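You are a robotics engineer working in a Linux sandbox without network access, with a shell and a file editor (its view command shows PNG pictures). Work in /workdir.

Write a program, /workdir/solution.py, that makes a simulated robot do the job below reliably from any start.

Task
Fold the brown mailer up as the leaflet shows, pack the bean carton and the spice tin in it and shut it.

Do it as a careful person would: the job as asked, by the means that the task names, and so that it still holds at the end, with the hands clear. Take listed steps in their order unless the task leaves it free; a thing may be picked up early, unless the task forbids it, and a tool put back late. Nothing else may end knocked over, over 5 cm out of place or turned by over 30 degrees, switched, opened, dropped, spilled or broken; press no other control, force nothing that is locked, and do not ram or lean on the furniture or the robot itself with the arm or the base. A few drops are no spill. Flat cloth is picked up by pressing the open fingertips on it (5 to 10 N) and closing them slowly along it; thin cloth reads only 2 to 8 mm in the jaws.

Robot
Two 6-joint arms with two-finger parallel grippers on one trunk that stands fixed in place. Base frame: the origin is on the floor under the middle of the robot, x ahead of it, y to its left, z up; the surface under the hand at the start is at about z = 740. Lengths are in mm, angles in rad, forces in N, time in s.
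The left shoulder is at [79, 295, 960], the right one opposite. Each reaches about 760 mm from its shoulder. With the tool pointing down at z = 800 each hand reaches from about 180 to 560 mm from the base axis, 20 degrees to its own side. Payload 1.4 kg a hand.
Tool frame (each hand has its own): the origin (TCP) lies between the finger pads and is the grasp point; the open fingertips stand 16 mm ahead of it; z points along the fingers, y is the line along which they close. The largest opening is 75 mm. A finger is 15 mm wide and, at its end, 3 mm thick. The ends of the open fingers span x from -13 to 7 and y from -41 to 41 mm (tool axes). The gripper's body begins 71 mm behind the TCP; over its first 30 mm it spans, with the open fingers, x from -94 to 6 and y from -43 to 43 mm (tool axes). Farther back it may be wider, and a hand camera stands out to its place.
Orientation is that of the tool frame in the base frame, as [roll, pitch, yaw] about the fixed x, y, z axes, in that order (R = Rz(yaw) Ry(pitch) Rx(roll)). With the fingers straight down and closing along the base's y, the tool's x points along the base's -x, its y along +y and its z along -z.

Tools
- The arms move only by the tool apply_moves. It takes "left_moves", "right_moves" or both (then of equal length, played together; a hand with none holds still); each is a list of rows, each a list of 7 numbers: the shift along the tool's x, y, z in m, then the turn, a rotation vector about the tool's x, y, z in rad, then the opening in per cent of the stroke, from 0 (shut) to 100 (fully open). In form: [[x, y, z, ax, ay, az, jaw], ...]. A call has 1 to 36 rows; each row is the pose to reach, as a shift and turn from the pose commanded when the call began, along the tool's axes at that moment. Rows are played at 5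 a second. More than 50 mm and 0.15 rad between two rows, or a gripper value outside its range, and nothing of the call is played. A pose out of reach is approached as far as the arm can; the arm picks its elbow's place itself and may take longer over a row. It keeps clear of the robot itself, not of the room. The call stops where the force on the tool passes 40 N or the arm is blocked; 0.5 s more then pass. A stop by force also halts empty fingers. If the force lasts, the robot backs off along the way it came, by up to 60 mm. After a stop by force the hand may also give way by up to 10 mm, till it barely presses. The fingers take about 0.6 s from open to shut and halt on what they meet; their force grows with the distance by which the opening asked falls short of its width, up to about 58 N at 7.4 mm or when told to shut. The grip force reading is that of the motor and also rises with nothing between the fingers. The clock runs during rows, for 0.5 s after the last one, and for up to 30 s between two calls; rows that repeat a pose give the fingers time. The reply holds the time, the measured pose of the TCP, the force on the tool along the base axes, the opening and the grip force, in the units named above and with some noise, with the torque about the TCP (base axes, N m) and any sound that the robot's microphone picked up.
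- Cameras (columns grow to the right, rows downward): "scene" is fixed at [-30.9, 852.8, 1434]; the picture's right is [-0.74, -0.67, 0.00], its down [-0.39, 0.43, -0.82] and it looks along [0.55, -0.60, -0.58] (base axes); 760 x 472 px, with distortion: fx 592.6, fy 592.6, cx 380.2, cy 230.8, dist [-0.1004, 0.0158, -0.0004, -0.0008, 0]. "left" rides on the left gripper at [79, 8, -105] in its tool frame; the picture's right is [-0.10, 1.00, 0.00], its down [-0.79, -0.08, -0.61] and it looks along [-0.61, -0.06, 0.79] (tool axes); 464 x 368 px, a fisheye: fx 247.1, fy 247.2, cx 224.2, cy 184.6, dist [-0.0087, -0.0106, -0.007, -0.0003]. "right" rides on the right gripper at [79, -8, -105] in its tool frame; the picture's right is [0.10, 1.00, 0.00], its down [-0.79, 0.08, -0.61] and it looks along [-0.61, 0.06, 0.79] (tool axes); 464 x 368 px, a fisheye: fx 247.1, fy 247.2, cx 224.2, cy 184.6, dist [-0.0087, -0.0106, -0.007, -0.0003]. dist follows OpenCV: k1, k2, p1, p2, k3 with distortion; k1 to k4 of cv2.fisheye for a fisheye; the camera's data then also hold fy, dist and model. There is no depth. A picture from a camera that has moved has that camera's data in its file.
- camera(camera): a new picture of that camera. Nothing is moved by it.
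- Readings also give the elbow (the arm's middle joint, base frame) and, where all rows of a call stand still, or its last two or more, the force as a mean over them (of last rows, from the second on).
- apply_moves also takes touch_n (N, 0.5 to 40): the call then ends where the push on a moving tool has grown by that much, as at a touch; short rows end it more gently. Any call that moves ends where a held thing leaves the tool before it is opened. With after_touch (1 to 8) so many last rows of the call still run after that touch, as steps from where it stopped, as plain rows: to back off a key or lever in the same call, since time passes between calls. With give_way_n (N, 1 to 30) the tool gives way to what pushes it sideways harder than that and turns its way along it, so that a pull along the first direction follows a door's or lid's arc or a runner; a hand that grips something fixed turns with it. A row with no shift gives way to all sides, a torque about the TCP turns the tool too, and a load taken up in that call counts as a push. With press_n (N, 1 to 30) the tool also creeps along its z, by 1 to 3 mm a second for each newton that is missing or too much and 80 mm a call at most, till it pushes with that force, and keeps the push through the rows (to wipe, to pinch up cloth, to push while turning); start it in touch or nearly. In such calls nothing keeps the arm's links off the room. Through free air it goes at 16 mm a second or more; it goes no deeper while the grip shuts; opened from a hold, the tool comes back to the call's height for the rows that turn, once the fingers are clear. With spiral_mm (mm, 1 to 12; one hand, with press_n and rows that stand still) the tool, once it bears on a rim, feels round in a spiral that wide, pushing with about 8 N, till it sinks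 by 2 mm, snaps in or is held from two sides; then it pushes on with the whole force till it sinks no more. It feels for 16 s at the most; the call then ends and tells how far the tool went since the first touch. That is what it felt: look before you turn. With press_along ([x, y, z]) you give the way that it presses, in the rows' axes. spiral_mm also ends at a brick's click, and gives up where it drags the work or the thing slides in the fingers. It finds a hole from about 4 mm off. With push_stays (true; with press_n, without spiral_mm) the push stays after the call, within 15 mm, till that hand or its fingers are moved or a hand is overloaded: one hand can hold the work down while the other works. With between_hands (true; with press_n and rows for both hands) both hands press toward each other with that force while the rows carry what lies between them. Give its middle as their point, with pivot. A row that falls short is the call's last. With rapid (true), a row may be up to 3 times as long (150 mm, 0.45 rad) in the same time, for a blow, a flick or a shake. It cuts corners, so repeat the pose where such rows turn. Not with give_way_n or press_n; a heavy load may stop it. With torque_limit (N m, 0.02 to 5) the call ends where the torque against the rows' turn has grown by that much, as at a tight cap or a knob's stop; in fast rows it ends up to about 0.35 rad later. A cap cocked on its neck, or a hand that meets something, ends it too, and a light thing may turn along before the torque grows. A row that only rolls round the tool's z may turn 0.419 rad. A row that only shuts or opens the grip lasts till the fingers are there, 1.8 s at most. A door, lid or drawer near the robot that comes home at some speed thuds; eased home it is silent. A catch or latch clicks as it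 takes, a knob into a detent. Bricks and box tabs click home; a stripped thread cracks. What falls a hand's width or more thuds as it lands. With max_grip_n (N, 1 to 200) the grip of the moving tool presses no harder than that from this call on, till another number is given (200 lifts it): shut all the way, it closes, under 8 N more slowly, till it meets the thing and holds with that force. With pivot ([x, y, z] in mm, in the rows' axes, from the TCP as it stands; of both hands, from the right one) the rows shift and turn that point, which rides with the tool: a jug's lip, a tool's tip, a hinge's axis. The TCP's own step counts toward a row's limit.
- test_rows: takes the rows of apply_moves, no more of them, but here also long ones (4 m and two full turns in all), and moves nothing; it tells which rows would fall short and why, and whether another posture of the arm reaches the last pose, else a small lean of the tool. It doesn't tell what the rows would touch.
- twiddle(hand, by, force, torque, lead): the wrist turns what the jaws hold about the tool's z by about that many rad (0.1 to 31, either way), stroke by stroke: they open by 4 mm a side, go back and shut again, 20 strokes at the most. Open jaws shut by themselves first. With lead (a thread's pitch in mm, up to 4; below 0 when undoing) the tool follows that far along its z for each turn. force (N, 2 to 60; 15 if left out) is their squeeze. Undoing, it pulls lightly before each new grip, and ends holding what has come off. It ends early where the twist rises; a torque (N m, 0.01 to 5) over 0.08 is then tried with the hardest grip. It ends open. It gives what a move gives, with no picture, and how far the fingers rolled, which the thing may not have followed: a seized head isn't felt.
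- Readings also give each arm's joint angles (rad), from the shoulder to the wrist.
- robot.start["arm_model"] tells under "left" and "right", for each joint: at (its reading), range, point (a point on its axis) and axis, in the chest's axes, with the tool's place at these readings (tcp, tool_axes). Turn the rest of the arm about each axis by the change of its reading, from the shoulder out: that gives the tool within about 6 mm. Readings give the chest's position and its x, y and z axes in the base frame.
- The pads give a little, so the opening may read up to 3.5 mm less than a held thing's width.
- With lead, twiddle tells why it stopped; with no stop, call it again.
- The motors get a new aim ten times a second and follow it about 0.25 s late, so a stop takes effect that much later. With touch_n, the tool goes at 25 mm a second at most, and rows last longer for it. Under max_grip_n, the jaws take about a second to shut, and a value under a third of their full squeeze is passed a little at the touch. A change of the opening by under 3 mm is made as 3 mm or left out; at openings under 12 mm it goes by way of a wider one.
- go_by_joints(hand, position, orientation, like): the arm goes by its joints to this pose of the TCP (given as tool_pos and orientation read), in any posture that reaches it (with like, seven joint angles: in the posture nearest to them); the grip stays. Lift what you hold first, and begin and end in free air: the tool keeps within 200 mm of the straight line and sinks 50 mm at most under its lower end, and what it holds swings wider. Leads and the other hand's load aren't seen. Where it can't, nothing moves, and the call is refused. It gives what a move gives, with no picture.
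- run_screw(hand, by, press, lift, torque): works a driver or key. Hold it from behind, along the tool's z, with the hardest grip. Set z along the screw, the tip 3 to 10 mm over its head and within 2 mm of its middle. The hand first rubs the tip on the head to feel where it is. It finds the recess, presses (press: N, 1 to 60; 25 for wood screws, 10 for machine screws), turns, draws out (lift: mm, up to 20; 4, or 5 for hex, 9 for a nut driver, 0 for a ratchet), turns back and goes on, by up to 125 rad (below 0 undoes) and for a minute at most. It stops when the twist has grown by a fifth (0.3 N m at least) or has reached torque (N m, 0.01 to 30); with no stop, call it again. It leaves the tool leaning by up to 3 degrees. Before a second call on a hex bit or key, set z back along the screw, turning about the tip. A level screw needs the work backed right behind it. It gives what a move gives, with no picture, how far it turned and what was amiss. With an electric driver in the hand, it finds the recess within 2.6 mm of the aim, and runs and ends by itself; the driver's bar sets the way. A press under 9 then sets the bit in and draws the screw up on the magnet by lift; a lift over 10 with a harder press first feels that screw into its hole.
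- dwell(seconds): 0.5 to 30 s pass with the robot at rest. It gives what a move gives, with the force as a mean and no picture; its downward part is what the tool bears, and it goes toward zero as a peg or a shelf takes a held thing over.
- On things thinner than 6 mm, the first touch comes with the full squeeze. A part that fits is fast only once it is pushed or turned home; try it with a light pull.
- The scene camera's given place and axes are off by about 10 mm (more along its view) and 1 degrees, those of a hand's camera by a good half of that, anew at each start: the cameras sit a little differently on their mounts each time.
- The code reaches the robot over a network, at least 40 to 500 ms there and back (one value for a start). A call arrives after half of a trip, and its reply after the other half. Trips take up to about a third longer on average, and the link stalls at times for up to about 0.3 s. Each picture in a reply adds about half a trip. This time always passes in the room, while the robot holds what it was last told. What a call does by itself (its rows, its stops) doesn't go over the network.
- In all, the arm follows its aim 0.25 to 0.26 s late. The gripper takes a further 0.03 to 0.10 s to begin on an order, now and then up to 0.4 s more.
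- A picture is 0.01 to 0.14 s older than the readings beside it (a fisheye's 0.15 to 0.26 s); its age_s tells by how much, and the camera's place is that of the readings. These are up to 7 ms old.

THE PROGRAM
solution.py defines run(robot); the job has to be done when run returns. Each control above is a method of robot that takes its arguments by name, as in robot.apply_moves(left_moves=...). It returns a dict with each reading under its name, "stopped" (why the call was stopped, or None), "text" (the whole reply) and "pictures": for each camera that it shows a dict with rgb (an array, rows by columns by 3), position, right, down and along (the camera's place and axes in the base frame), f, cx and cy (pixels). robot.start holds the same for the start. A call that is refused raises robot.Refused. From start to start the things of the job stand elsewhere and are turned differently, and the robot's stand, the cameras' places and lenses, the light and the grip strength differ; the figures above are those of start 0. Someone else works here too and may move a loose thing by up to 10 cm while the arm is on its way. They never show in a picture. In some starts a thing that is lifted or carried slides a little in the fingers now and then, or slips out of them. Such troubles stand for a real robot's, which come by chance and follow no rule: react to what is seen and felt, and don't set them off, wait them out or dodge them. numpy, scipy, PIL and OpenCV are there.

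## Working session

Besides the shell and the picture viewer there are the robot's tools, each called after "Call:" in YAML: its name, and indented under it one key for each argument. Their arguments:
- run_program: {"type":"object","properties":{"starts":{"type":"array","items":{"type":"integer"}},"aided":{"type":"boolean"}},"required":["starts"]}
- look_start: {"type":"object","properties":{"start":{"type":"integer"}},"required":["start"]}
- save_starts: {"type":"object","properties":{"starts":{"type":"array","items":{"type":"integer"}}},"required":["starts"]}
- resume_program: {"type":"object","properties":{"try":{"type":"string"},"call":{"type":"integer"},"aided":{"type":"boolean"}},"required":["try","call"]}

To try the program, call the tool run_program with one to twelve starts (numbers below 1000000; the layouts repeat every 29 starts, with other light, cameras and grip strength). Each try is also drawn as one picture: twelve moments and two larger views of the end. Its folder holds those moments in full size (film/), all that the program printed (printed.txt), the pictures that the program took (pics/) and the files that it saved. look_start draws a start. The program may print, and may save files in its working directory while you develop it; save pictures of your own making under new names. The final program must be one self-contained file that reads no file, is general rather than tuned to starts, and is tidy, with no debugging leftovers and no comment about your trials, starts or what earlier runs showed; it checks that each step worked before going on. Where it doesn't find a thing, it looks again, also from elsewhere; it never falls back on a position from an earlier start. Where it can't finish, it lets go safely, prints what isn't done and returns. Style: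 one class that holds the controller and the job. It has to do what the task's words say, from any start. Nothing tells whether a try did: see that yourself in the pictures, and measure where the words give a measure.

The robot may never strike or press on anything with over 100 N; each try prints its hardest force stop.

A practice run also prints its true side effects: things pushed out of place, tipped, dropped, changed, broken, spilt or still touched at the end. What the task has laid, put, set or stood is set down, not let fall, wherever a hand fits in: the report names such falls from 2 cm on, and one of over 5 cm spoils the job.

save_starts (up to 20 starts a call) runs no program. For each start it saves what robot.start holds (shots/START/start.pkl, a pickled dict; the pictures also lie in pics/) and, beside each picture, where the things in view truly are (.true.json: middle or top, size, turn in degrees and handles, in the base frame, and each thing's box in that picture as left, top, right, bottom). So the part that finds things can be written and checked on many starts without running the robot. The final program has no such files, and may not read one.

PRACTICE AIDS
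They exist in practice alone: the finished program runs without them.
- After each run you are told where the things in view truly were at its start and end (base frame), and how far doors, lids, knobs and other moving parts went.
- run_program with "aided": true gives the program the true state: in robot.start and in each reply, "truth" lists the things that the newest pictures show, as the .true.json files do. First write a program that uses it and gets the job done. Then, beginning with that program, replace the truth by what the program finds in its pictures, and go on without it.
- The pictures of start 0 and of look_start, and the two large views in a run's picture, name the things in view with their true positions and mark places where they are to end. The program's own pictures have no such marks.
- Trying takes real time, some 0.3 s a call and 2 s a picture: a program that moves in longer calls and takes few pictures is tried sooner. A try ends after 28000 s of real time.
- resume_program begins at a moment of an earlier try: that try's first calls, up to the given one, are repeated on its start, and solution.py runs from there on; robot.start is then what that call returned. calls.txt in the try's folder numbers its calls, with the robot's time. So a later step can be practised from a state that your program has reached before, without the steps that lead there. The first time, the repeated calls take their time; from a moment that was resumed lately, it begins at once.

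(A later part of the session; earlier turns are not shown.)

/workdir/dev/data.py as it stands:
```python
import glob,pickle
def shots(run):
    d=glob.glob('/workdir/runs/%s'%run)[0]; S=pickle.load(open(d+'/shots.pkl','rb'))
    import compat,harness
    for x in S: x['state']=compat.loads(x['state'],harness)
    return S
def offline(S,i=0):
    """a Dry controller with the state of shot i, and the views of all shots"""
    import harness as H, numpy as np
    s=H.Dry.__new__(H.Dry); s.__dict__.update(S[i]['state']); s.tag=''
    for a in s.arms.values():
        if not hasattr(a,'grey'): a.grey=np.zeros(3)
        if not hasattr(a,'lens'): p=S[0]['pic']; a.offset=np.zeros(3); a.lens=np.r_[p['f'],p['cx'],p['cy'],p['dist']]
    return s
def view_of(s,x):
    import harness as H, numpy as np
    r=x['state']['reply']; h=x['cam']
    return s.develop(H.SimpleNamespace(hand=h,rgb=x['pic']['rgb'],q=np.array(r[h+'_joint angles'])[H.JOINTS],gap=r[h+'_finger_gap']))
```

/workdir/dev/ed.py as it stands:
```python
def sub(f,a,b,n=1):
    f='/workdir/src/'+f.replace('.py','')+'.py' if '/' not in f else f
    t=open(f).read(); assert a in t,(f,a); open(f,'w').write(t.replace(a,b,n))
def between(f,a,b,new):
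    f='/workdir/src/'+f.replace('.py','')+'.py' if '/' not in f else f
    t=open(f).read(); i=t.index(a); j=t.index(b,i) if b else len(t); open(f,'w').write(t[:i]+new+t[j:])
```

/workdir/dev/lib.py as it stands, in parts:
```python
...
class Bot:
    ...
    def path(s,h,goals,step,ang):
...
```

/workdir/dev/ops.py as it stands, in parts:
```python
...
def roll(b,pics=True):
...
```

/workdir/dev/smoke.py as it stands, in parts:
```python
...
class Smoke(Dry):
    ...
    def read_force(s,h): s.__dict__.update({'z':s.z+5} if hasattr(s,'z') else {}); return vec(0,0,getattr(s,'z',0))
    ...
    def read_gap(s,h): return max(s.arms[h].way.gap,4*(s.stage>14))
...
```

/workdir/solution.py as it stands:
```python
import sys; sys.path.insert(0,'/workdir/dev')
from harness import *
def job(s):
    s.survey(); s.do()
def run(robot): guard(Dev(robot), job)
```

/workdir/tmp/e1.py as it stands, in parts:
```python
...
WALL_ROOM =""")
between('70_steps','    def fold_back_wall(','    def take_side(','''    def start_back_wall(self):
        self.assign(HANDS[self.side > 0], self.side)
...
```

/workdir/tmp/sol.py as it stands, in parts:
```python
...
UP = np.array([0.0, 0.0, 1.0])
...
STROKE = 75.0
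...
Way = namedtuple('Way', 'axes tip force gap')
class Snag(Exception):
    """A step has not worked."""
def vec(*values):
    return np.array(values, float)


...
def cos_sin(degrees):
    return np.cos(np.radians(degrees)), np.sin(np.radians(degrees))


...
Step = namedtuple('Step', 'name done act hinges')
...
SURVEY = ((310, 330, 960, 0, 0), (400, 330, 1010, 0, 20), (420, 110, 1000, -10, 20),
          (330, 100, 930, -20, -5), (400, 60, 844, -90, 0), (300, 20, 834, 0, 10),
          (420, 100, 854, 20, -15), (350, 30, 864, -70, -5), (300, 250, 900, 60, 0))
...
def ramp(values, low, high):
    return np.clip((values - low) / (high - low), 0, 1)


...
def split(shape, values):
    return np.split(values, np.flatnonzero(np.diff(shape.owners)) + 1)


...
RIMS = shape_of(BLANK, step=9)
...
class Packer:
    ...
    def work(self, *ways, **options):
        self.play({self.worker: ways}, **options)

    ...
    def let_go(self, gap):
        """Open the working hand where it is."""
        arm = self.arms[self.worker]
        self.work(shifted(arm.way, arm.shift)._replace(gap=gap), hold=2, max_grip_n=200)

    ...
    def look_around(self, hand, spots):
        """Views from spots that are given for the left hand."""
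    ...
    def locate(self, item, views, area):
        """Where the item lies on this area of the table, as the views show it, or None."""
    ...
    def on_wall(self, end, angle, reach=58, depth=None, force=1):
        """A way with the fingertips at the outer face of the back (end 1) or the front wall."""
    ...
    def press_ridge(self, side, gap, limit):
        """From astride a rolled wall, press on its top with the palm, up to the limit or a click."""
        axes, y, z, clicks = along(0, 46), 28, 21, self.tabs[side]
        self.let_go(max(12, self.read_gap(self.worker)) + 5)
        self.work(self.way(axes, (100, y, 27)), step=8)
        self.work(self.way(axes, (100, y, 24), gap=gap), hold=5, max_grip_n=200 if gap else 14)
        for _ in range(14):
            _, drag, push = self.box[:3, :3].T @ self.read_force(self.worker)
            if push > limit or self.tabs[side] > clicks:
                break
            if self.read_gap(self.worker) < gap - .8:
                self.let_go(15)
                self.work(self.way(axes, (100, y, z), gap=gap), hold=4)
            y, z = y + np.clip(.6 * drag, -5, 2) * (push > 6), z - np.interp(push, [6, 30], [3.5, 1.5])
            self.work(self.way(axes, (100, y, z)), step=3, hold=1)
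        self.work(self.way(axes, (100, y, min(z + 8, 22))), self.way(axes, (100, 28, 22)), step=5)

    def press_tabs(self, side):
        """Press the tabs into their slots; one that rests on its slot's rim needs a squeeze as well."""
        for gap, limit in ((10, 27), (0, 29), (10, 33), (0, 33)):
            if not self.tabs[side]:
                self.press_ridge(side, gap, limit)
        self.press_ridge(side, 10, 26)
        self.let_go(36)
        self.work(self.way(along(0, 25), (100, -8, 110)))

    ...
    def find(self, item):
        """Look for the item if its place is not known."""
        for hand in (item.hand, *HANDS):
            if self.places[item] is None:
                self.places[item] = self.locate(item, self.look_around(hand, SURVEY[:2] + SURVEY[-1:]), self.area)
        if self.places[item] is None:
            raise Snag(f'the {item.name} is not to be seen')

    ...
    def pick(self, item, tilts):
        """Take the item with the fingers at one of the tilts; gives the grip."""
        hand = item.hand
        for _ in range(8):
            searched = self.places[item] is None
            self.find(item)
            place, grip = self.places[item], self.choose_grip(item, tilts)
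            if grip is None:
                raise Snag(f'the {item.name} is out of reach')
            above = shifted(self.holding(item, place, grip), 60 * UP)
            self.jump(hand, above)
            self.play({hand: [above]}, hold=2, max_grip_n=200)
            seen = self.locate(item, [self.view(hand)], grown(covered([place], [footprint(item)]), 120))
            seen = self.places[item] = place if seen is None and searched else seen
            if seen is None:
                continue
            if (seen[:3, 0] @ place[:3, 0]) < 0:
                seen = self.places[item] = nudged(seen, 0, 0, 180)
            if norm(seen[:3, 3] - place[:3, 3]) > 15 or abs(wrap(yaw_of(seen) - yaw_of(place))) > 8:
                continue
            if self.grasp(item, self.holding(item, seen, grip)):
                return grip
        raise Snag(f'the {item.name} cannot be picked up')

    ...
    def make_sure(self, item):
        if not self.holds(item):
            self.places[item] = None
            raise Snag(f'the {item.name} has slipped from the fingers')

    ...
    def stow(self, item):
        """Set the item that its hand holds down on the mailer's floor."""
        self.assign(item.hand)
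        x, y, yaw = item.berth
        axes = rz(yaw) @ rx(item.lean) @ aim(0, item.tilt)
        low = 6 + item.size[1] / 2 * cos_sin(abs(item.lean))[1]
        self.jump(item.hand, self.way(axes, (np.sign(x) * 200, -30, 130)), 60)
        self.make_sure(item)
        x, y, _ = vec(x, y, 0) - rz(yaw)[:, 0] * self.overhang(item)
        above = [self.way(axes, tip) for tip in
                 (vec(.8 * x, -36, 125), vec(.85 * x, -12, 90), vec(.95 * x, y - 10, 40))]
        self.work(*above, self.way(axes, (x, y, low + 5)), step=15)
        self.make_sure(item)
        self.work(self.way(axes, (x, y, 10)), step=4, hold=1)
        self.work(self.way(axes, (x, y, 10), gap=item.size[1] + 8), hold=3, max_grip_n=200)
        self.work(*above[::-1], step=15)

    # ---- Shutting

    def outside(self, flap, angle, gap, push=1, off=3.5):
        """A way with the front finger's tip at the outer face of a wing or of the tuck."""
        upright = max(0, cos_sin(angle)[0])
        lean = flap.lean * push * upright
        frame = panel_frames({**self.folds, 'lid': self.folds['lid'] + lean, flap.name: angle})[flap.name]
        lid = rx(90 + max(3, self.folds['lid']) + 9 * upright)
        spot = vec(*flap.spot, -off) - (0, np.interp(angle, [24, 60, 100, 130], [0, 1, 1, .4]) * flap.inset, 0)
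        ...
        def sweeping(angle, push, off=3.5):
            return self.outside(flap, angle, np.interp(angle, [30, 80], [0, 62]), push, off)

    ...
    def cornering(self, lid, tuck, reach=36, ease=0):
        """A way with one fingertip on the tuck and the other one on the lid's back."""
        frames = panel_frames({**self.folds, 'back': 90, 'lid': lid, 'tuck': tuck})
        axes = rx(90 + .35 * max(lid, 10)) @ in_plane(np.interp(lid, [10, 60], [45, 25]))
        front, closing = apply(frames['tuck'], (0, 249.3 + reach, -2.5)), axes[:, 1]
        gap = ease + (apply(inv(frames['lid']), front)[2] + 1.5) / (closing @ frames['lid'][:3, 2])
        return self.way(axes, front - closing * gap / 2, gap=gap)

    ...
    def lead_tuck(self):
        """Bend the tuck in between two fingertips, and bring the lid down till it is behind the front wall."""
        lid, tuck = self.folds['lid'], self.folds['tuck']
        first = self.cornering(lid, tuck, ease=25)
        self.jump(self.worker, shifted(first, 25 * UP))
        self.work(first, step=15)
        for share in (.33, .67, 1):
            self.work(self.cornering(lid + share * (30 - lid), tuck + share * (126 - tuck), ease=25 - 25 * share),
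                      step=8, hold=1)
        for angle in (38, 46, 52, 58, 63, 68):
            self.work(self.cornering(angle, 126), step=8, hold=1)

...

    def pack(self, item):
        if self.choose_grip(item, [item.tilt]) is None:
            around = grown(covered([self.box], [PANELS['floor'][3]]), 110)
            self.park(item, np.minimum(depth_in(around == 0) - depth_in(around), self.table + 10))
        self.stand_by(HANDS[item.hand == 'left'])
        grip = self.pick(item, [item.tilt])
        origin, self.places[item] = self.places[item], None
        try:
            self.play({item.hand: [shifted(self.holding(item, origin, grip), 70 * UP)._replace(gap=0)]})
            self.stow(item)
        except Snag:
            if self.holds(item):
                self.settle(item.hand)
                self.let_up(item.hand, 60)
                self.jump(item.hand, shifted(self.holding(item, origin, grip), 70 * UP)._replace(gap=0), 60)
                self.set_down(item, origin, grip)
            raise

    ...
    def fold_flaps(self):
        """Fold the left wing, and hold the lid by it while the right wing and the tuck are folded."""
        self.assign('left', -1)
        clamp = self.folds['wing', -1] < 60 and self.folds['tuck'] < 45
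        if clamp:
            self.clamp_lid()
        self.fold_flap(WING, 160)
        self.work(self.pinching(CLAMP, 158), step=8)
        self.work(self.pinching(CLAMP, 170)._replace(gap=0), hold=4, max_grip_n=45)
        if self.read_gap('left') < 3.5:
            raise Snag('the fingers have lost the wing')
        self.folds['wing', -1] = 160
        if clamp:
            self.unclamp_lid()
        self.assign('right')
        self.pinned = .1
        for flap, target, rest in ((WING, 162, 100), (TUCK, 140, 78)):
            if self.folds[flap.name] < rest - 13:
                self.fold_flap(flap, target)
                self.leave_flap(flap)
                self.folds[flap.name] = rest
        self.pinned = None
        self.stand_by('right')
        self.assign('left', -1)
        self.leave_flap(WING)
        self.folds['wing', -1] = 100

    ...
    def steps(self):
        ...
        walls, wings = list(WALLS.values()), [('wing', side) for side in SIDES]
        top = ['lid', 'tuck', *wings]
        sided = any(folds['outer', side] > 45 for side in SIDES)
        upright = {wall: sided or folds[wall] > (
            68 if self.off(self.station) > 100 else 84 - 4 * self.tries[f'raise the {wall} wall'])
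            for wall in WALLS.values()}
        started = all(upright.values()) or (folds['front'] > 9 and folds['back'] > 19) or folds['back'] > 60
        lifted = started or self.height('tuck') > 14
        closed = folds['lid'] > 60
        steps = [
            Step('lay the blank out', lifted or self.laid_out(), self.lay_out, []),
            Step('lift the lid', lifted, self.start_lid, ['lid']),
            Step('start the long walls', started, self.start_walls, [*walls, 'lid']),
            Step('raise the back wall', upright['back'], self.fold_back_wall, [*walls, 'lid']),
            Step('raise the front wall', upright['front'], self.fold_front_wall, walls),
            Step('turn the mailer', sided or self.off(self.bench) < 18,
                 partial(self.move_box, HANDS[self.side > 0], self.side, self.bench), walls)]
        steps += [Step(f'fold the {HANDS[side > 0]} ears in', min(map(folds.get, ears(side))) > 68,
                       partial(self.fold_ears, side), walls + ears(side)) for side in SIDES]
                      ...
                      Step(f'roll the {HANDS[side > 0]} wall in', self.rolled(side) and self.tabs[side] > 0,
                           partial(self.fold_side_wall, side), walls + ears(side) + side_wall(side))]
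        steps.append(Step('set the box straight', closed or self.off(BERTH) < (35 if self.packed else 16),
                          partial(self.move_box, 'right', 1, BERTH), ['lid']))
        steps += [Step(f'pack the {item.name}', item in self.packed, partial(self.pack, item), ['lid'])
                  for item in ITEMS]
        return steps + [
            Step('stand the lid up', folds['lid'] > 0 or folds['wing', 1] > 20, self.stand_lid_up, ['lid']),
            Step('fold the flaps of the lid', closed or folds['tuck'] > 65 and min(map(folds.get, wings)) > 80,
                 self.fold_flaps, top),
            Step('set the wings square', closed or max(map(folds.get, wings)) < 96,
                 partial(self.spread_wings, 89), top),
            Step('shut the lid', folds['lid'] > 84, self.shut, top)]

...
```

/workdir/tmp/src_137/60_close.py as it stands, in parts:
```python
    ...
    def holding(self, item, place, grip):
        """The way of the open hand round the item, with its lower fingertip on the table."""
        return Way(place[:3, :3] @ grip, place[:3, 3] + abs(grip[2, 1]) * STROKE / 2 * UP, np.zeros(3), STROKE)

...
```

```bash
cd /workdir; F="grep -v -e J4.lim -e ...land -e ^.....! -e view_mailer -e pin: -e unpin -e take_side -e pry: -e bear_down"; grep -h -A7 'draw_upright' runs/137_start6[07]/trace.txt | $F | cut -c1-130 | head -44; for d in runs/137*; do echo -n "${d##*start}: "; grep -B1 -e '== 9' $d/trace.txt | head -1; done
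```

```text
[479] draw_upright:1396 l(102 -57 97.7) F(1 -1 0) g35.7/0 | 
[480] draw_upright:1397 l(101 -24 34.7) F(1 -2 -0) g35.7/0 | 
[481] draw_upright:1398 l(100 -23 35.1) F(1 -2 1) g2.4/26 | fearL=90
[482] draw_upright:1399 l(101 -18 29.6) F(2 -4 3) g2.4/26 | front=91
[483] draw_upright:1400 l(99 -20 33.4) F(-1 3 1) g2.4/26 | front=87
[484] let_go:964 l(101 -22 33.7) F(-1 3 -1) g36.3/0 | fearL=86
[485] draw_upright:1402 l(102 -52 98.4) F(-1 3 -0) g36.3/0 | 
[486] draw_upright:1396 l(103 -5 96.0) F(1 -1 0) g36.3/0 | 
[487] draw_upright:1397 l(100 32 37.8) F(1 -2 0) g36.3/0 | 
[488] draw_upright:1398 l(100 34 38.4) F(0 -1 2) g2.4/25 | 
[489] draw_upright:1399 l(101 22 26.9) F(-2 5 6) g2.4/25 | back=92
[490] draw_upright:1400 l(101 26 32.2) F(-0 -0 1) g2.4/25 | 435 -3 741 -90 back=88
[491] let_go:964 l(101 25 31.9) F(0 -0 -1) g36.3/0 | back=84
[492] draw_upright:1402 l(101 -18 84.9) F(-1 2 -0) g36.3/0 | 
--
[468] draw_upright:1396 l(100 -54 97.5) F(1 0 0) g36.2/0 | 
[469] draw_upright:1397 l(99 -25 34.3) F(1 -3 1) g36.2/0 | 
[470] draw_upright:1398 l(100 -22 34.8) F(1 -1 2) g2.4/29 | fearL=92
[471] draw_upright:1399 l(102 -20 31.2) F(3 -4 4) g2.4/28 | front=90
[472] draw_upright:1400 l(100 -23 34.6) F(-2 2 0) g2.4/28 | front=86
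[473] let_go:964 l(100 -22 35.2) F(0 0 -1) g36.2/0 | fearL=87
[474] draw_upright:1402 l(100 -52 99.7) F(-1 1 -0) g36.2/0 | 
[475] draw_upright:1396 l(101 -9 93.7) F(-0 -0 1) g36.2/0 | 
[476] draw_upright:1397 l(99 31 37.6) F(1 -2 1) g36.2/0 | 
[477] draw_upright:1398 l(100 33 38.1) F(1 -2 2) g2.4/28 | 443 -3 741 -91 bearL=90
[478] draw_upright:1399 l(100 23 29.2) F(-0 4 4) g2.4/28 | back=92
[479] draw_upright:1400 l(101 28 34.1) F(0 1 0) g2.4/27 | 442 -3 741 -91 back=88
[480] let_go:964 l(101 28 34.4) F(0 -0 -2) g36.5/0 | back=86
[481] draw_upright:1402 l(99 -19 84.6) F(-1 2 -1) g36.5/0 | 
58:    seen off (3 -0 -0.1) back 81/88 outerL 2/2 topL 16/16
60:    seen off (2 -1 -0.7) outerL 2/1 topL 15/15
61: 64:    seen off (4 1 0.4) back 76/84 outerL 2/3 topL 14/12
67:    seen off (0 1 0.4) back 79/86 outerL 3/2 topL 16/16
68:    seen off (1 -1 -0.2) topL 12/12 outerL 4/3
69:    seen off (0 -0 0.7) topR -10/-0 innerR 10/-0 outerL 4/3 topL 10/12
73:    seen off (2 -1 0.1) topL 4/12 outerL 9/4 back 80/86
74:    seen off (2 0 0.8) outerL 4/3 topL 12/13
76:    seen off (3 1 -0.1) topL 11/12 outerL 5/4
77:    seen off (2 -1 -0.3) outerL 1/1 topL 13/15
78:    seen off (-1 0 0.8) topL 13/13 outerL 5/3 topR 12/0 innerR -10/-0
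```

```bash
cd /workdir; for r in 137_start67 137_start73 137_start78; do grep -B5 -A5 'forearm leant' runs/$r/trace.txt | grep -v 'J4 lim' | cut -c1-220; echo; done; grep -n -i 'leant' runs/137_start73/calls.txt runs/137_start73/printed.txt | head -3
```

```text
[274] crease_wall:1334 r(3 18 34.1) F(0 7 14) | 419 -46 741 -178 bearR=-11 back=142 lid=-14 bearL=-11
[275] crease_wall:1334 r(4 14 31.5) F(1 5 16) | 419 -44 741 -178 bearR=-18 back=145 lid=-18 bearL=-18
[276] crease_wall:1334 r(4 7 29.9) F(1 6 16) | 419 -38 741 -179 bearR=-23 front=18 lid=-23 bearL=-23
[277] crease_wall:1334 r(4 7 28.1) F(1 7 20) | bearR=-27 back=148 lid=-25 bearL=-27
[278] crease_wall:1337 r(6 29 29.2) F(0 0 3) | bearR=-11 back=132 lid=-3 bearL=-11
  [279] ['the left forearm leant on something, up to 7 N']
[279] fold_back_wall:1759 l(4 -50 0.2) F(1 -7 21) | 419 -36 741 -180 back=127 lid=-17 tuck=1
[280] release_wall:1340 r(2 111 56.1) F(0 0 2) | 420 -37 741 -179 back=86 lid=-3
[281] unpin:1004 l(1 -41 48.4) F(-0 -0 -2) | 420 -39 741 -180 
[282] stand_by:1060 r(118 281 200.7) F(1 -2 -2) | 
[283] view_mailer:1129 l(69 -52 274.9) F(-2 0 0) g74.9/0 | 

[314] crease_wall:1334 r(4 19 34.0) F(-2 4 12) | 412 -83 741 -179 bearL=-11 back=142 bearR=-11 lid=-13
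[315] crease_wall:1334 r(4 14 32.3) F(-2 7 14) | 412 -80 741 -180 front=17 bearL=-17 back=144 bearR=-17 lid=-18
[316] crease_wall:1334 r(5 9 29.8) F(0 8 20) | 412 -75 741 180 bearL=-22 back=146 bearR=-22 lid=-22
[317] crease_wall:1334 r(5 8 27.3) F(1 9 24) | bearL=-28 back=149 bearR=-28 lid=-26
[318] crease_wall:1337 r(6 28 29.8) F(-0 1 3) | bearL=-11 back=134 bearR=-11 lid=-3
  [319] ['the left forearm leant on something, up to 8 N']
[319] fold_back_wall:1759 l(3 -51 -0.6) F(2 -6 19) | 412 -74 741 179 back=130 lid=-22
[320] release_wall:1340 r(1 110 56.7) F(-0 -0 3) | back=85 lid=-3
[321] unpin:1004 l(0 -42 48.5) F(-1 -1 -2) | 412 -75 741 179 
[322] stand_by:1060 r(109 243 200.0) F(0 0 -1) | 
[323] view_mailer:1129 l(74 -58 288.7) F(-3 3 2) g75.0/0 | 

[241] crease_wall:1334 l(5 19 32.7) F(-0 6 13) | 427 51 741 -2 bearL=-12 back=143 lid=-14 bearR=-12
[242] crease_wall:1334 l(5 14 31.2) F(1 6 17) | 427 48 741 -2 bearL=-18 back=145 lid=-18 bearR=-18
[243] crease_wall:1334 l(5 7 29.2) F(2 6 17) | 426 41 741 -3 bearL=-22 lid=-22 front=18 bearR=-22
[244] crease_wall:1334 l(5 6 28.1) F(2 6 19) | bearL=-26 back=147 lid=-24 bearR=-26
[245] crease_wall:1337 l(6 28 28.8) F(-1 1 3) | bearL=-10 back=131 lid=-2 bearR=-10
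  [246] ['the right forearm leant on something, up to 8 N']
[246] fold_back_wall:1759 r(2 -50 0.6) F(1 -7 23) | 428 41 741 -1 back=128 lid=-20 tuck=0
[247] release_wall:1340 l(3 109 56.4) F(0 0 1) | back=84 lid=-2
[248] unpin:1004 r(-1 -41 46.5) F(0 -0 -1) | 428 43 741 -1 
[249] stand_by:1060 r(103 -387 201.6) F(-2 -1 0) | 
[250] view_mailer:1129 l(82 6 275.3) F(2 2 -2) g75.0/0 | 
```

```bash
cd /workdir; python3 - <<'E'
import sys; sys.path.insert(0,'dev')
from ed import *
sub('50_job',"""        self.work(self.way(axes, (100, y, 24), gap=gap), hold=5, max_grip_n=200 if gap else 14)
""","""        closing = [*np.arange(self.read_gap(self.worker) - 3.5, 13, -3.5), gap]
        self.work(*[self.way(axes, (100, y, 24), gap=narrower) for narrower in closing],
                  hold=5, max_grip_n=200 if gap else 14)
""")
sub('50_job',"""        for gap, limit in ((10, 27), (0, 29), (10, 33), (0, 33)):
""","""        self.pinned = 13
        for gap, limit in ((10, 27), (0, 29), (10, 33), (0, 33)):
""")
sub('70_steps',"(TUCK, 140, 78)","(TUCK, 136, 75)")
sub('70_steps',"partial(self.spread_wings, 89)","partial(self.spread_wings, 88)")
between('60_close',"        above = [self.way(axes, tip) for tip in","    # ---- Shutting",'''        tips = [vec(.8 * x, -36, 125), vec(.85 * x, -12, 90), vec(.95 * x, y - 10, 40)]
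        above = [self.way(axes, tip) for tip in tips]
        self.work(*above, step=15)
        for tip in np.linspace(tips[-1], (x, y, 10 + tipped), 6):
            self.work(self.way(axes, tip), hold=1)
            self.make_sure(item)
            if self.read_force(item.hand)[2] > 11:
                break
        self.work(self.way(axes, tip - tipped * UP), step=4, hold=1)
        self.let_go(item.size[1] + 8)
        self.work(*above[::-1], step=15)

''')
sub('60_close',"        low = 6 + item.size[1] / 2 * cos_sin(abs(item.lean))[1]\n","        tipped = 1 + item.size[1] / 2 * cos_sin(abs(item.lean))[1]\n")
E
cat src/[0-9]*.py | awk 'length>110' | wc -l; cat src/[0-9]*.py | awk 'length>100' | wc -l; python3 -m pyflakes --version; python3 -m flake8 --version; python3 -m pylint --version; cat dev/smoke.py | head -60; grep -n '.\{111,\}' src/*.py | cut -c1-170
```

```text
11
75
"""dry run of the whole job: smoke.py MAP [from to] ; checks reach, limits and clearances"""
import sys,time; sys.path.insert(0,'/workdir/dev')
from harness import *
from data import *
class Smoke(Dry):
    quiet=False
    def view(s,h): s.n+=2
    def locate(s,item,views): return s.places[item]
    def holds(s,item): return True
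    def inspect(s,hinges=()): Packer.view_mailer(s)
    def overhang(s,i): return 0
    def pack(s,i): Dry.pack(s,i); s.packed.add(i)
    def crease_wall(s,e,t=153): Dry.crease_wall(s,e,t); s.folds[WALLS[e]]=85
    def press_tabs(s,side): s.tabs[side]+=2; s.z=0; Dry.press_tabs(s,side); del s.z
    def read_force(s,h): s.__dict__.update({'z':s.z+5} if hasattr(s,'z') else {}); return vec(0,0,getattr(s,'z',0))
    def start_lid(s): Dry.start_lid(s); s.folds['lid']=7
    def out(s,*a,**k):
        if not a[0].startswith('=='): print(s.tag,*a)
    def read_gap(s,h): return max(s.arms[h].way.gap,4*(s.stage>14))
    def read_joints(s,h): return s.arms[h].q-s.arms[h].bias
    def status(s,tag='',*a,**k): s.tag=tag
    def jump(s,h,w,*a):
        s.tag=s.where(); 
        if not s.reaches(h,w,.1): s.out('jump: tight',h,w.tip.round())
        t=time.time(); Dry.jump(s,h,w,*a); s.jt=getattr(s,'jt',0)+time.time()-t
    def command(s,arm,way):
        r=Dry.command(s,arm,way)
        m=np.abs(arm.limits.T-arm.q).min(0); tr=((WRIST[:,:3]-TIP)@way.axes[0]+way.tip[0]-WRIST[:,3]).min()
        k=s.where2()
        if m.min()<.1: s.tight[k,'J%d'%(m.argmin()+1)]=min(s.tight.get((k,'J%d'%(m.argmin()+1)),99),round(np.degrees(m.min())))
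        if tr<174: s.tight[k,'trunk']=min(s.tight.get((k,'trunk'),999),round(tr))
        return r
    def where2(s):
        f=sys._getframe(2)
        while f.f_code.co_name in('play','work','help','jump','land','bear_down','let_up','command'): f=f.f_back
        return '%s:%d'%(f.f_code.co_name,f.f_lineno)
def make(st):
    S=shots('105_start%d'%st); s=offline(S); s.__class__=Smoke; m=pickle.load(open('/workdir/tmp/map%d.pkl'%st,'rb')); s.__dict__.update(m); s.places=dict(zip(ITEMS,m['places']))
    s.tabs=dict.fromkeys(SIDES,0); s.packed=set(); s.tries=Counter(); s.rec=[]; s.tight={}; s.clear=False; s.shots=[{}]
    for a in s.arms.values(): a.way=a.way._replace(gap=75)
    return s
if __name__=='__main__':
  for st in sys.argv[1:]:
    if st=='c': continue
    s=make(int(st)); s.clear='c' in sys.argv
    s.choose_places()
    try: s.do()
    except Snag as e:
        import traceback; print(st,s.stage,'SNAG',e,[(x.name,x.lineno) for x in traceback.extract_tb(e.__traceback__)][2:-3])
    print(st,'calls',s.n,'jump time %.0f'%s.jt,' '.join('%s %s %d;'%(*k,v) for k,v in s.tight.items()))
src/20_sight.py:177:    offset = offsets[best] + np.clip(.25 * (after - before) / np.maximum(2 * peak - before - after, 1e-6), -.5, .5)
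src/25_track.py:5:LOOPS = np.transpose([np.concatenate([np.roll(part, way) for part in split(RIMS, np.arange(len(RIMS.points)))])
src/50_job.py:78:            self.work(*[self.on_wall(end, a, force=np.interp(a, [rest, 125], [.2, 1])) for a in angles], hold=1)
src/50_job.py:94:        self.work(*[self.on_wall(end, a, force=np.interp(a, [90, 150], [0, .8])) for a in range(130, 80, -10)],
src/60_close.py:6:        return Way(place[:3, :3] @ grip, place[:3, 3] + abs(grip[2, 1]) * STROKE / 2 * UP, np.zeros(3), STROKE)
src/60_close.py:23:                self.places[item] = self.locate(item, self.look_around(hand, SURVEY[:2] + SURVEY[-1:]), self.area)
src/60_close.py:124:        spot = vec(*flap.spot, -off) - (0, np.interp(angle, [24, 60, 100, 130], [0, 1, 1, .4]) * flap.inset, 0)
src/60_close.py:147:            self.work(*[sweeping(a, np.clip((a - rest) / (18 + 2 * rest), 0, 1)) for a in pair], step=10, hold=1)
src/60_close.py:231:        """Bend the tuck in between two fingertips, and bring the lid down till it is behind the front wall."""
src/60_close.py:237:            self.work(self.cornering(lid + share * (30 - lid), tuck + share * (126 - tuck), ease=25 - 25 * share),
src/70_steps.py:202:            Step('fold the flaps of the lid', closed or folds['tuck'] > 65 and min(map(folds.get, wings)) > 80,
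python3.13: No module named pyflakes
python3.13: No module named flake8
python3.13: No module named pylint
```

```bash
cd /workdir; python3 - <<'E'
import sys; sys.path.insert(0,'dev')
from ed import *
sub('20_sight',"""    offset = offsets[best] + np.clip(.25 * (after - before) / np.maximum(2 * peak - before - after, 1e-6), -.5, .5)
""","""    curve = np.maximum(2 * peak - before - after, 1e-6)
    offset = offsets[best] + np.clip(.25 * (after - before) / curve, -.5, .5)
""")
between('25_track',"LOOPS = ","ROLLS = ","""LOOPS = np.concatenate([np.c_[np.roll(part, 1), np.roll(part, -1)]   # each rim point's neighbours
                        for part in split(RIMS, np.arange(len(RIMS.points)))])
""")
sub('50_job',"""            self.work(*[self.on_wall(end, a, force=np.interp(a, [rest, 125], [.2, 1])) for a in angles], hold=1)
""","""            self.work(*[self.on_wall(end, a, force=np.interp(a, [rest, 125], [.2, 1])) for a in angles],
                      hold=1)
""")
sub('50_job',"""        self.work(*[self.on_wall(end, a, force=np.interp(a, [90, 150], [0, .8])) for a in range(130, 80, -10)],
                  self.on_wall(end, 70, 70, 25, 0))
""","""        easing = [self.on_wall(end, a, force=np.interp(a, [90, 150], [0, .8])) for a in range(130, 80, -10)]
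        self.work(*easing, self.on_wall(end, 70, 70, 25, 0))
""")
sub('60_close',"""        return Way(place[:3, :3] @ grip, place[:3, 3] + abs(grip[2, 1]) * STROKE / 2 * UP, np.zeros(3), STROKE)
""","""        height = abs(grip[2, 1]) * STROKE / 2
        return Way(place[:3, :3] @ grip, place[:3, 3] + height * UP, np.zeros(3), STROKE)
""")
sub('60_close',"""                self.places[item] = self.locate(item, self.look_around(hand, SURVEY[:2] + SURVEY[-1:]), self.area)
""","""                views = self.look_around(hand, SURVEY[:2] + SURVEY[-1:])
                self.places[item] = self.locate(item, views, self.area)
""")
sub('60_close',"""        spot = vec(*flap.spot, -off) - (0, np.interp(angle, [24, 60, 100, 130], [0, 1, 1, .4]) * flap.inset, 0)
""","""        inset = np.interp(angle, [24, 60, 100, 130], [0, 1, 1, .4]) * flap.inset
        spot = vec(*flap.spot, -off) - (0, inset, 0)
""")
sub('60_close',"""            self.work(*[sweeping(a, np.clip((a - rest) / (18 + 2 * rest), 0, 1)) for a in pair], step=10, hold=1)
""","""            self.work(*[sweeping(a, ramp(a, rest, 18 + 3 * rest)) for a in pair], step=10, hold=1)
""")
sub('60_close','''"""Bend the tuck in between two fingertips, and bring the lid down till it is behind the front wall."""''','''"""Bend the tuck in between two fingertips, and lower the lid till the tuck is in the box."""''')
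sub('60_close',"""        for share in (.33, .67, 1):
            self.work(self.cornering(lid + share * (30 - lid), tuck + share * (126 - tuck), ease=25 - 25 * share),
                      step=8, hold=1)
""","""        for angles, ease in zip(np.linspace((lid, tuck), (30, 126), 4)[1:], (17, 8, 0)):
            self.work(self.cornering(*angles, ease=ease), step=8, hold=1)
""")
sub('70_steps',"""        closed = folds['lid'] > 60
""","""        closed = folds['lid'] > 60
        flapped = folds['tuck'] > 62 and min(map(folds.get, wings)) > 80
""")
sub('70_steps',"""            Step('fold the flaps of the lid', closed or folds['tuck'] > 65 and min(map(folds.get, wings)) > 80,
                 self.fold_flaps, top),
""","""            Step('fold the flaps of the lid', closed or flapped, self.fold_flaps, top),
""")
sub('70_steps',"""    def pack(self, item):
""","""    def pack(self, item):
        self.find(item)
""")
sub('60_close',"""            if grip is None:
                raise Snag(f'the {item.name} is out of reach')
""","""            if grip is None:
                self.places[item] = None
                raise Snag(f'the {item.name} is out of reach')
""")
E
cat > dev/lint.py <<'E'
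import ast,sys,collections,builtins
src=open(sys.argv[1]).read(); T=ast.parse(src)
use=collections.Counter()
for n in ast.walk(T):
    if isinstance(n,ast.Name) and isinstance(n.ctx,ast.Load): use[n.id]+=1
    if isinstance(n,ast.Attribute) and isinstance(n.ctx,ast.Load): use[n.attr]+=1
top=set()
for n in T.body:
    if isinstance(n,(ast.Import,ast.ImportFrom)): top|={(a.asname or a.name) for a in n.names}
    elif isinstance(n,ast.Assign): top|={m.id for t in n.targets for m in ast.walk(t) if isinstance(m,ast.Name)}
    elif isinstance(n,(ast.FunctionDef,ast.ClassDef)): top.add(n.name)
print('unused top',[k for k in top if not use[k]])
for f in ast.walk(T):
    if isinstance(f,ast.FunctionDef):
        if not use[f.name]: print('unused def',f.name)
        loads={n.id for n in ast.walk(f) if isinstance(n,ast.Name) and isinstance(n.ctx,ast.Load)}
        stores={n.id for n in ast.walk(f) if isinstance(n,ast.Name) and isinstance(n.ctx,ast.Store)}|{a.arg for a in f.args.args}
        u=stores-loads-{'_','self'}
        if u: print(f.name,'unused',u)
        sh=stores&top
        if sh: print(f.name,'shadows',sh)
allst={n.id for n in ast.walk(T) if isinstance(n,ast.Name) and isinstance(n.ctx,ast.Store)}|{n.arg for n in ast.walk(T) if isinstance(n,ast.arg)}|{n.name for n in ast.walk(T) if isinstance(n,(ast.FunctionDef,ast.ExceptHandler))}
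print('undefined',{n.id for n in ast.walk(T) if isinstance(n,ast.Name)}-allst-top-set(dir(builtins)))
print('attrs set, never read',{n.attr for n in ast.walk(T) if isinstance(n,ast.Attribute) and isinstance(n.ctx,ast.Store) and not use[n.attr]})
print('long',[i+1 for i,l in enumerate(src.split('\n')) if len(l)>110], 'lines',src.count('\n'))
E
cat > build.sh <<'E'
#!/bin/bash
cd /workdir/tmp && python3 -c "
import sys; sys.path.insert(0,'/workdir/dev'); import harness" && cp sol.py /workdir/solution.py && python3 /workdir/dev/lint.py /workdir/solution.py
E
chmod +x build.sh; ./build.sh; grep -n '#' solution.py | cut -c1-140
```

```text
unused top []
balls shadows {'along'}
match_edges shadows {'run'}
unused def __init__
clearance unused {'y'}
holding unused {'item'}
at unused {'y'}
undefined set()
attrs set, never read set()
long [] lines 2000
29:TIP = np.array([5.0, 0.0, 16.0])                    # the fingertips' middle in the tool frame
31:JOINTS = [0, 1, 3, 4, 5, 6]                         # the readings that belong to real joints
32:STIFFNESS = np.array([300, 330, 330, 16, 16, 9.0])  # N m per rad
33:FRICTION = np.radians([.07, .3, .17, .8, .8, .7])   # how far a joint trails its command
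36:TRUNK = 178                                         # the balls of WRIST stay ahead of this x
37:LEVERS = np.array([400, 350, 300, 200, 170, 110.0])  # how far a rad of each joint moves the hand
39:                       (4, 52), (5, 35)])           # place along the chain of joints, radius
43:           (0, 60, 150), (0, 160, 150))             # back along the fingers, up, outward
235:                                   (-120, 0), (120, 0), (-180, 0), (180, 0))]   # to slide the blank by
238:STATION = 410           # at this x, a side of the blank can rise past the robot's mounting plate
241:             (74, 191, 98), (72, 155, 45), (67, 139, 23), (63, 124, 9))    # lean, y and z
243:SIDE_ROOM = [(226, -125), (385, -58), (385, 45), (305, 95)]    # what the hands sweep, low down
286:OVER = 138              # from this angle on, the finger that bends a wall also holds the floor down
287:PIN = along(0, 40)      # the bulk of a hand that pins the floor thus faces the lid
383:WOBBLE = vec(.6, .6, .6, .002, .002, .002)      # how far one picture's camera may be off
386:HOME = np.radians([-6, 6, 99, 76, 90, -6])      # a posture in which the readings are nearly true
640:                 for number, outline in enumerate(BLANK, 1)], 0)     # the blank's panels, by the mm
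641:LOOPS = np.concatenate([np.c_[np.roll(part, 1), np.roll(part, -1)]   # each rim point's neighbours
643:ROLLS = ((0, 0, 0), (45, 10, 0), (50, 40, 65), (90, 90, 90))       # how a side wall may come to rest
757:    # ---- Arms
980:    # ---- Moves in the mailer's frame
1043:    # ---- Looking
1196:    # ---- Making room
1287:    # ---- Moving the blank
1309:    # ---- Folding
1511:    # ---- Packing
1628:    # ---- Shutting
1760:    # ---- The steps of the leaflet
```

```bash
cd /workdir && ./build.sh && wc -l solution.py && ls runs | tail -3 && grep -n "def balls" -A14 solution.py | head -40
```

```text
unused top []
balls shadows {'along'}
match_edges shadows {'run'}
unused def __init__
clearance unused {'y'}
holding unused {'item'}
at unused {'y'}
undefined set()
attrs set, never read set()
long [] lines 2000
2000 solution.py
137_start76
137_start77
137_start78
158:def balls(arm, q, gap):
159-    """Middles and radii of balls that cover the arm, from the shoulder out to the fingertips."""
160-    frame, _, points = chain(arm, q)
161-    links = np.transpose([np.interp(LINK_BALLS[:, 0], range(6), along) for along in points.T])
162-    half = HAND_BALLS + np.outer(HAND_BALLS[:, 2] > -50, (0, gap / 2, 0, 0))
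163-    hand = np.r_[half, half * (1, -1, 1, 1)]
164-    return np.r_[links, apply(frame, hand[:, :3])] + arm.shift, np.r_[LINK_BALLS[:, 1], hand[:, 3]]
165-
166-
167-def inverse(arm, way, q=None):
168-    """Joint angles that put the fingertips at the way, if need be a little turned, or None."""
169-    origin = way.tip - way.axes @ TIP
170-    if q is None:
171-        bearing = np.arctan2(*(origin - arm.points[0])[1::-1])
172-        q = vec(bearing * arm.axes[0, 2], .7, 1.4, 1, 1.57, 0)
```

```bash
cd /workdir && cat build.sh && grep -n "def match_edges" -A32 src/*.py | head -60; grep -n "def clearance" -A22 src/*.py; grep -n "def holding" -A10 src/*.py; grep -n "holding(" src/*.py
```

```text
#!/bin/bash
cd /workdir/tmp && python3 -c "
import sys; sys.path.insert(0,'/workdir/dev'); import harness" && cp sol.py /workdir/solution.py && python3 /workdir/dev/lint.py /workdir/solution.py
src/20_sight.py:153:def match_edges(image, shape, lens, frames, window):
src/20_sight.py-154-    """Find the shape's silhouette in the image, within the window of where the frames put it."""
src/20_sight.py-155-    points = placed(shape, frames)
src/20_sight.py-156-    pixels = project(lens, points)
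src/20_sight.py-157-    outlines = split(shape, pixels)
src/20_sight.py-158-    normals = []
src/20_sight.py-159-    for outline in outlines:
src/20_sight.py-160-        run = (np.roll(outline, -1, 0) - np.roll(outline, 1, 0))[:, ::-1] * [1, -1]
src/20_sight.py-161-        normals.append(run / (norm(run, axis=1)[:, None] + 1e-9) * np.sign((run * outline).sum()))
src/20_sight.py-162-    normals = np.concatenate(normals)
src/20_sight.py-163-    steps = np.eye(4, 3, -1)[3] * shape.thickness / 2
src/20_sight.py-164-    shift = ((project(lens, placed(shape._replace(points=shape.points + steps), frames)) - pixels)
src/20_sight.py-165-             * normals).sum(1)
src/20_sight.py-166-    pixels = pixels + np.abs(shift)[:, None] * normals
src/20_sight.py-167-    mask = np.float32(painted(image.shape, outlines))
src/20_sight.py-168-    clear = lookup(mask, pixels[:, None] + normals[:, None] * vec(2, 3.5, 5)[:, None], 1).max(1) < .3
src/20_sight.py-169-    offsets = np.arange(-window - 2.5, window + 2.6, .5)
src/20_sight.py-170-    profile = lookup(image, pixels[clear, None] + normals[clear, None] * offsets[:, None])
src/20_sight.py-171-    fall = sliding_window_view(profile, 11, 1) @ vec(1, 1, 1, 1, 1, 0, -1, -1, -1, -1, -1) / 5
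src/20_sight.py-172-    tried = np.isfinite(fall[:, 2 * window]).sum()
src/20_sight.py-173-    fall, offsets = np.nan_to_num(fall, nan=-1), offsets[5:-5]
src/20_sight.py-174-    best = np.clip((fall * (1 - .3 * np.abs(offsets) / window)).argmax(1), 1, len(offsets) - 2)
src/20_sight.py-175-    before, peak, after = (fall[np.arange(len(best)), best + step] for step in (-1, 0, 1))
src/20_sight.py-176-    found = (peak > .35) & (np.minimum(before, after) > 0) & (peak > np.maximum(before, after) - .02)
src/20_sight.py-177-    curve = np.maximum(2 * peak - before - after, 1e-6)
src/20_sight.py-178-    offset = offsets[best] + np.clip(.25 * (after - before) / curve, -.5, .5)
src/20_sight.py-179-    kept = np.flatnonzero(clear)[found]
src/20_sight.py-180-    edges = Shape(shape.points[kept] + np.sign(shift[kept])[:, None] * steps, shape.owners[kept], 0)
src/20_sight.py-181-    return Match(edges, normals[kept], (pixels * normals).sum(1)[kept] + offset[found], tried)
src/20_sight.py-182-
src/20_sight.py-183-
src/20_sight.py-184-def misfit(match, lens, frames):
src/20_sight.py-185-    return (project(lens, placed(match.shape, frames)) * match.normals).sum(1) - match.targets
src/30_motion.py:163:    def clearance(self, hand, load):
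src/30_motion.py-164-        """A function that tells how near the arm comes to anything at given joint angles."""
src/30_motion.py-165-        arm, other = self.arms[hand], self.arms[HANDS[hand == 'left']]
src/30_motion.py-166-        others, sizes = balls(other, other.q, other.way.gap)
src/30_motion.py-167-        things = KDTree(self.surfaces())
src/30_motion.py-168-
src/30_motion.py-169-        def at(q):
src/30_motion.py-170-            middles, radii = balls(arm, q, arm.way.gap)
src/30_motion.py-171-            radii[-1] += load
src/30_motion.py-172-            gaps = np.minimum(things.query(middles)[0], (cdist(middles, others) - sizes).min(1))
src/30_motion.py-173-            x, y, z = middles[6:].T
src/30_motion.py-174-            near = [z - TABLE, np.hypot(np.maximum(x - 157, 0), np.maximum(z - 1000, 0)),
src/30_motion.py-175-                    lookup(self.room, cells(middles[6:]), 99) + np.maximum(z - TABLE - 300, 30)]
src/30_motion.py-176-            gaps[6:] = np.min([gaps[6:], *near], 0)
src/30_motion.py-177-            return (gaps - radii).min()
src/30_motion.py-178-
src/30_motion.py-179-        return at
src/30_motion.py-180-
src/30_motion.py-181-    def find_path(self, hand, way, load):
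src/30_motion.py-182-        """Joint angles that lead to the way, the shortest of the paths that keep best clear."""
src/30_motion.py-183-        arm, clearance = self.arms[hand], self.clearance(hand, load)
src/30_motion.py-184-        nodes = [arm.q, inverse(arm, shifted(way, -arm.shift))]
src/30_motion.py-185-        if nodes[1] is None:
src/60_close.py:4:    def holding(self, item, place, grip):
src/60_close.py-5-        """The way of the open hand round the item, with its lower fingertip on the table."""
src/60_close.py-6-        height = abs(grip[2, 1]) * STROKE / 2
src/60_close.py-7-        return Way(place[:3, :3] @ grip, place[:3, 3] + height * UP, np.zeros(3), STROKE)
src/60_close.py-8-
src/60_close.py-9-    def handles(self, item, place, *grips):
src/60_close.py-10-        """Whether the hand can take the item from the place with one of the grips."""
src/60_close.py-11-        return any(all(self.reaches(item.hand, shifted(self.holding(item, place, grip), height * UP))
src/60_close.py-12-                       for height in (0, 70)) for grip in grips)
src/60_close.py-13-
src/60_close.py-14-    def choose_grip(self, item, tilts):
src/60_close.py:4:    def holding(self, item, place, grip):
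src/60_close.py:11:        return any(all(self.reaches(item.hand, shifted(self.holding(item, place, grip), height * UP))
src/60_close.py:42:            above = shifted(self.holding(item, place, grip), 60 * UP)
src/60_close.py:53:            if self.grasp(item, self.holding(item, seen, grip)):
src/60_close.py:81:        way = self.holding(item, spot, grip)
src/70_steps.py:116:            self.play({item.hand: [shifted(self.holding(item, origin, grip), 70 * UP)._replace(gap=0)]})
src/70_steps.py:122:                self.jump(item.hand, shifted(self.holding(item, origin, grip), 70 * UP)._replace(gap=0), 60)
```

```bash
cd /workdir && python3 - <<'E'
import re,glob
def rep(f,a,b,n=None):
    s=open(f).read(); assert a in s,(f,a); open(f,'w').write(s.replace(a,b))
f=[x for x in glob.glob('src/*.py') if 'for along in points.T' in open(x).read()][0]
rep(f,'range(6), along) for along in points.T','range(6), values) for values in points.T')
rep('src/20_sight.py',"run = (np.roll(outline, -1, 0) - np.roll(outline, 1, 0))[:, ::-1] * [1, -1]\n        normals.append(run / (norm(run, axis=1)[:, None] + 1e-9) * np.sign((run * outline).sum()))","out = (np.roll(outline, -1, 0) - np.roll(outline, 1, 0))[:, ::-1] * [1, -1]\n        normals.append(out / (norm(out, axis=1)[:, None] + 1e-9) * np.sign((out * outline).sum()))")
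rep('src/30_motion.py',"x, y, z = middles[6:].T","x, _, z = middles[6:].T")
for f in ('src/60_close.py','src/70_steps.py'):
    s=open(f).read().replace('def holding(self, item, ','def holding(self, ').replace('self.holding(item, ','self.holding(').replace('The way of the open hand round the item, with','The way of the open hand round an item at the place, with'); open(f,'w').write(s)
E
./build.sh; grep -n "holding(" solution.py
```

```text
unused top []
unused def __init__
undefined set()
attrs set, never read set()
long [] lines 2000
1513:    def holding(self, place, grip):
1520:        return any(all(self.reaches(item.hand, shifted(self.holding(place, grip), height * UP))
1551:            above = shifted(self.holding(place, grip), 60 * UP)
1562:            if self.grasp(item, self.holding(seen, grip)):
1590:        way = self.holding(spot, grip)
1874:            self.play({item.hand: [shifted(self.holding(origin, grip), 70 * UP)._replace(gap=0)]})
1880:                self.jump(item.hand, shifted(self.holding(origin, grip), 70 * UP)._replace(gap=0), 60)
```

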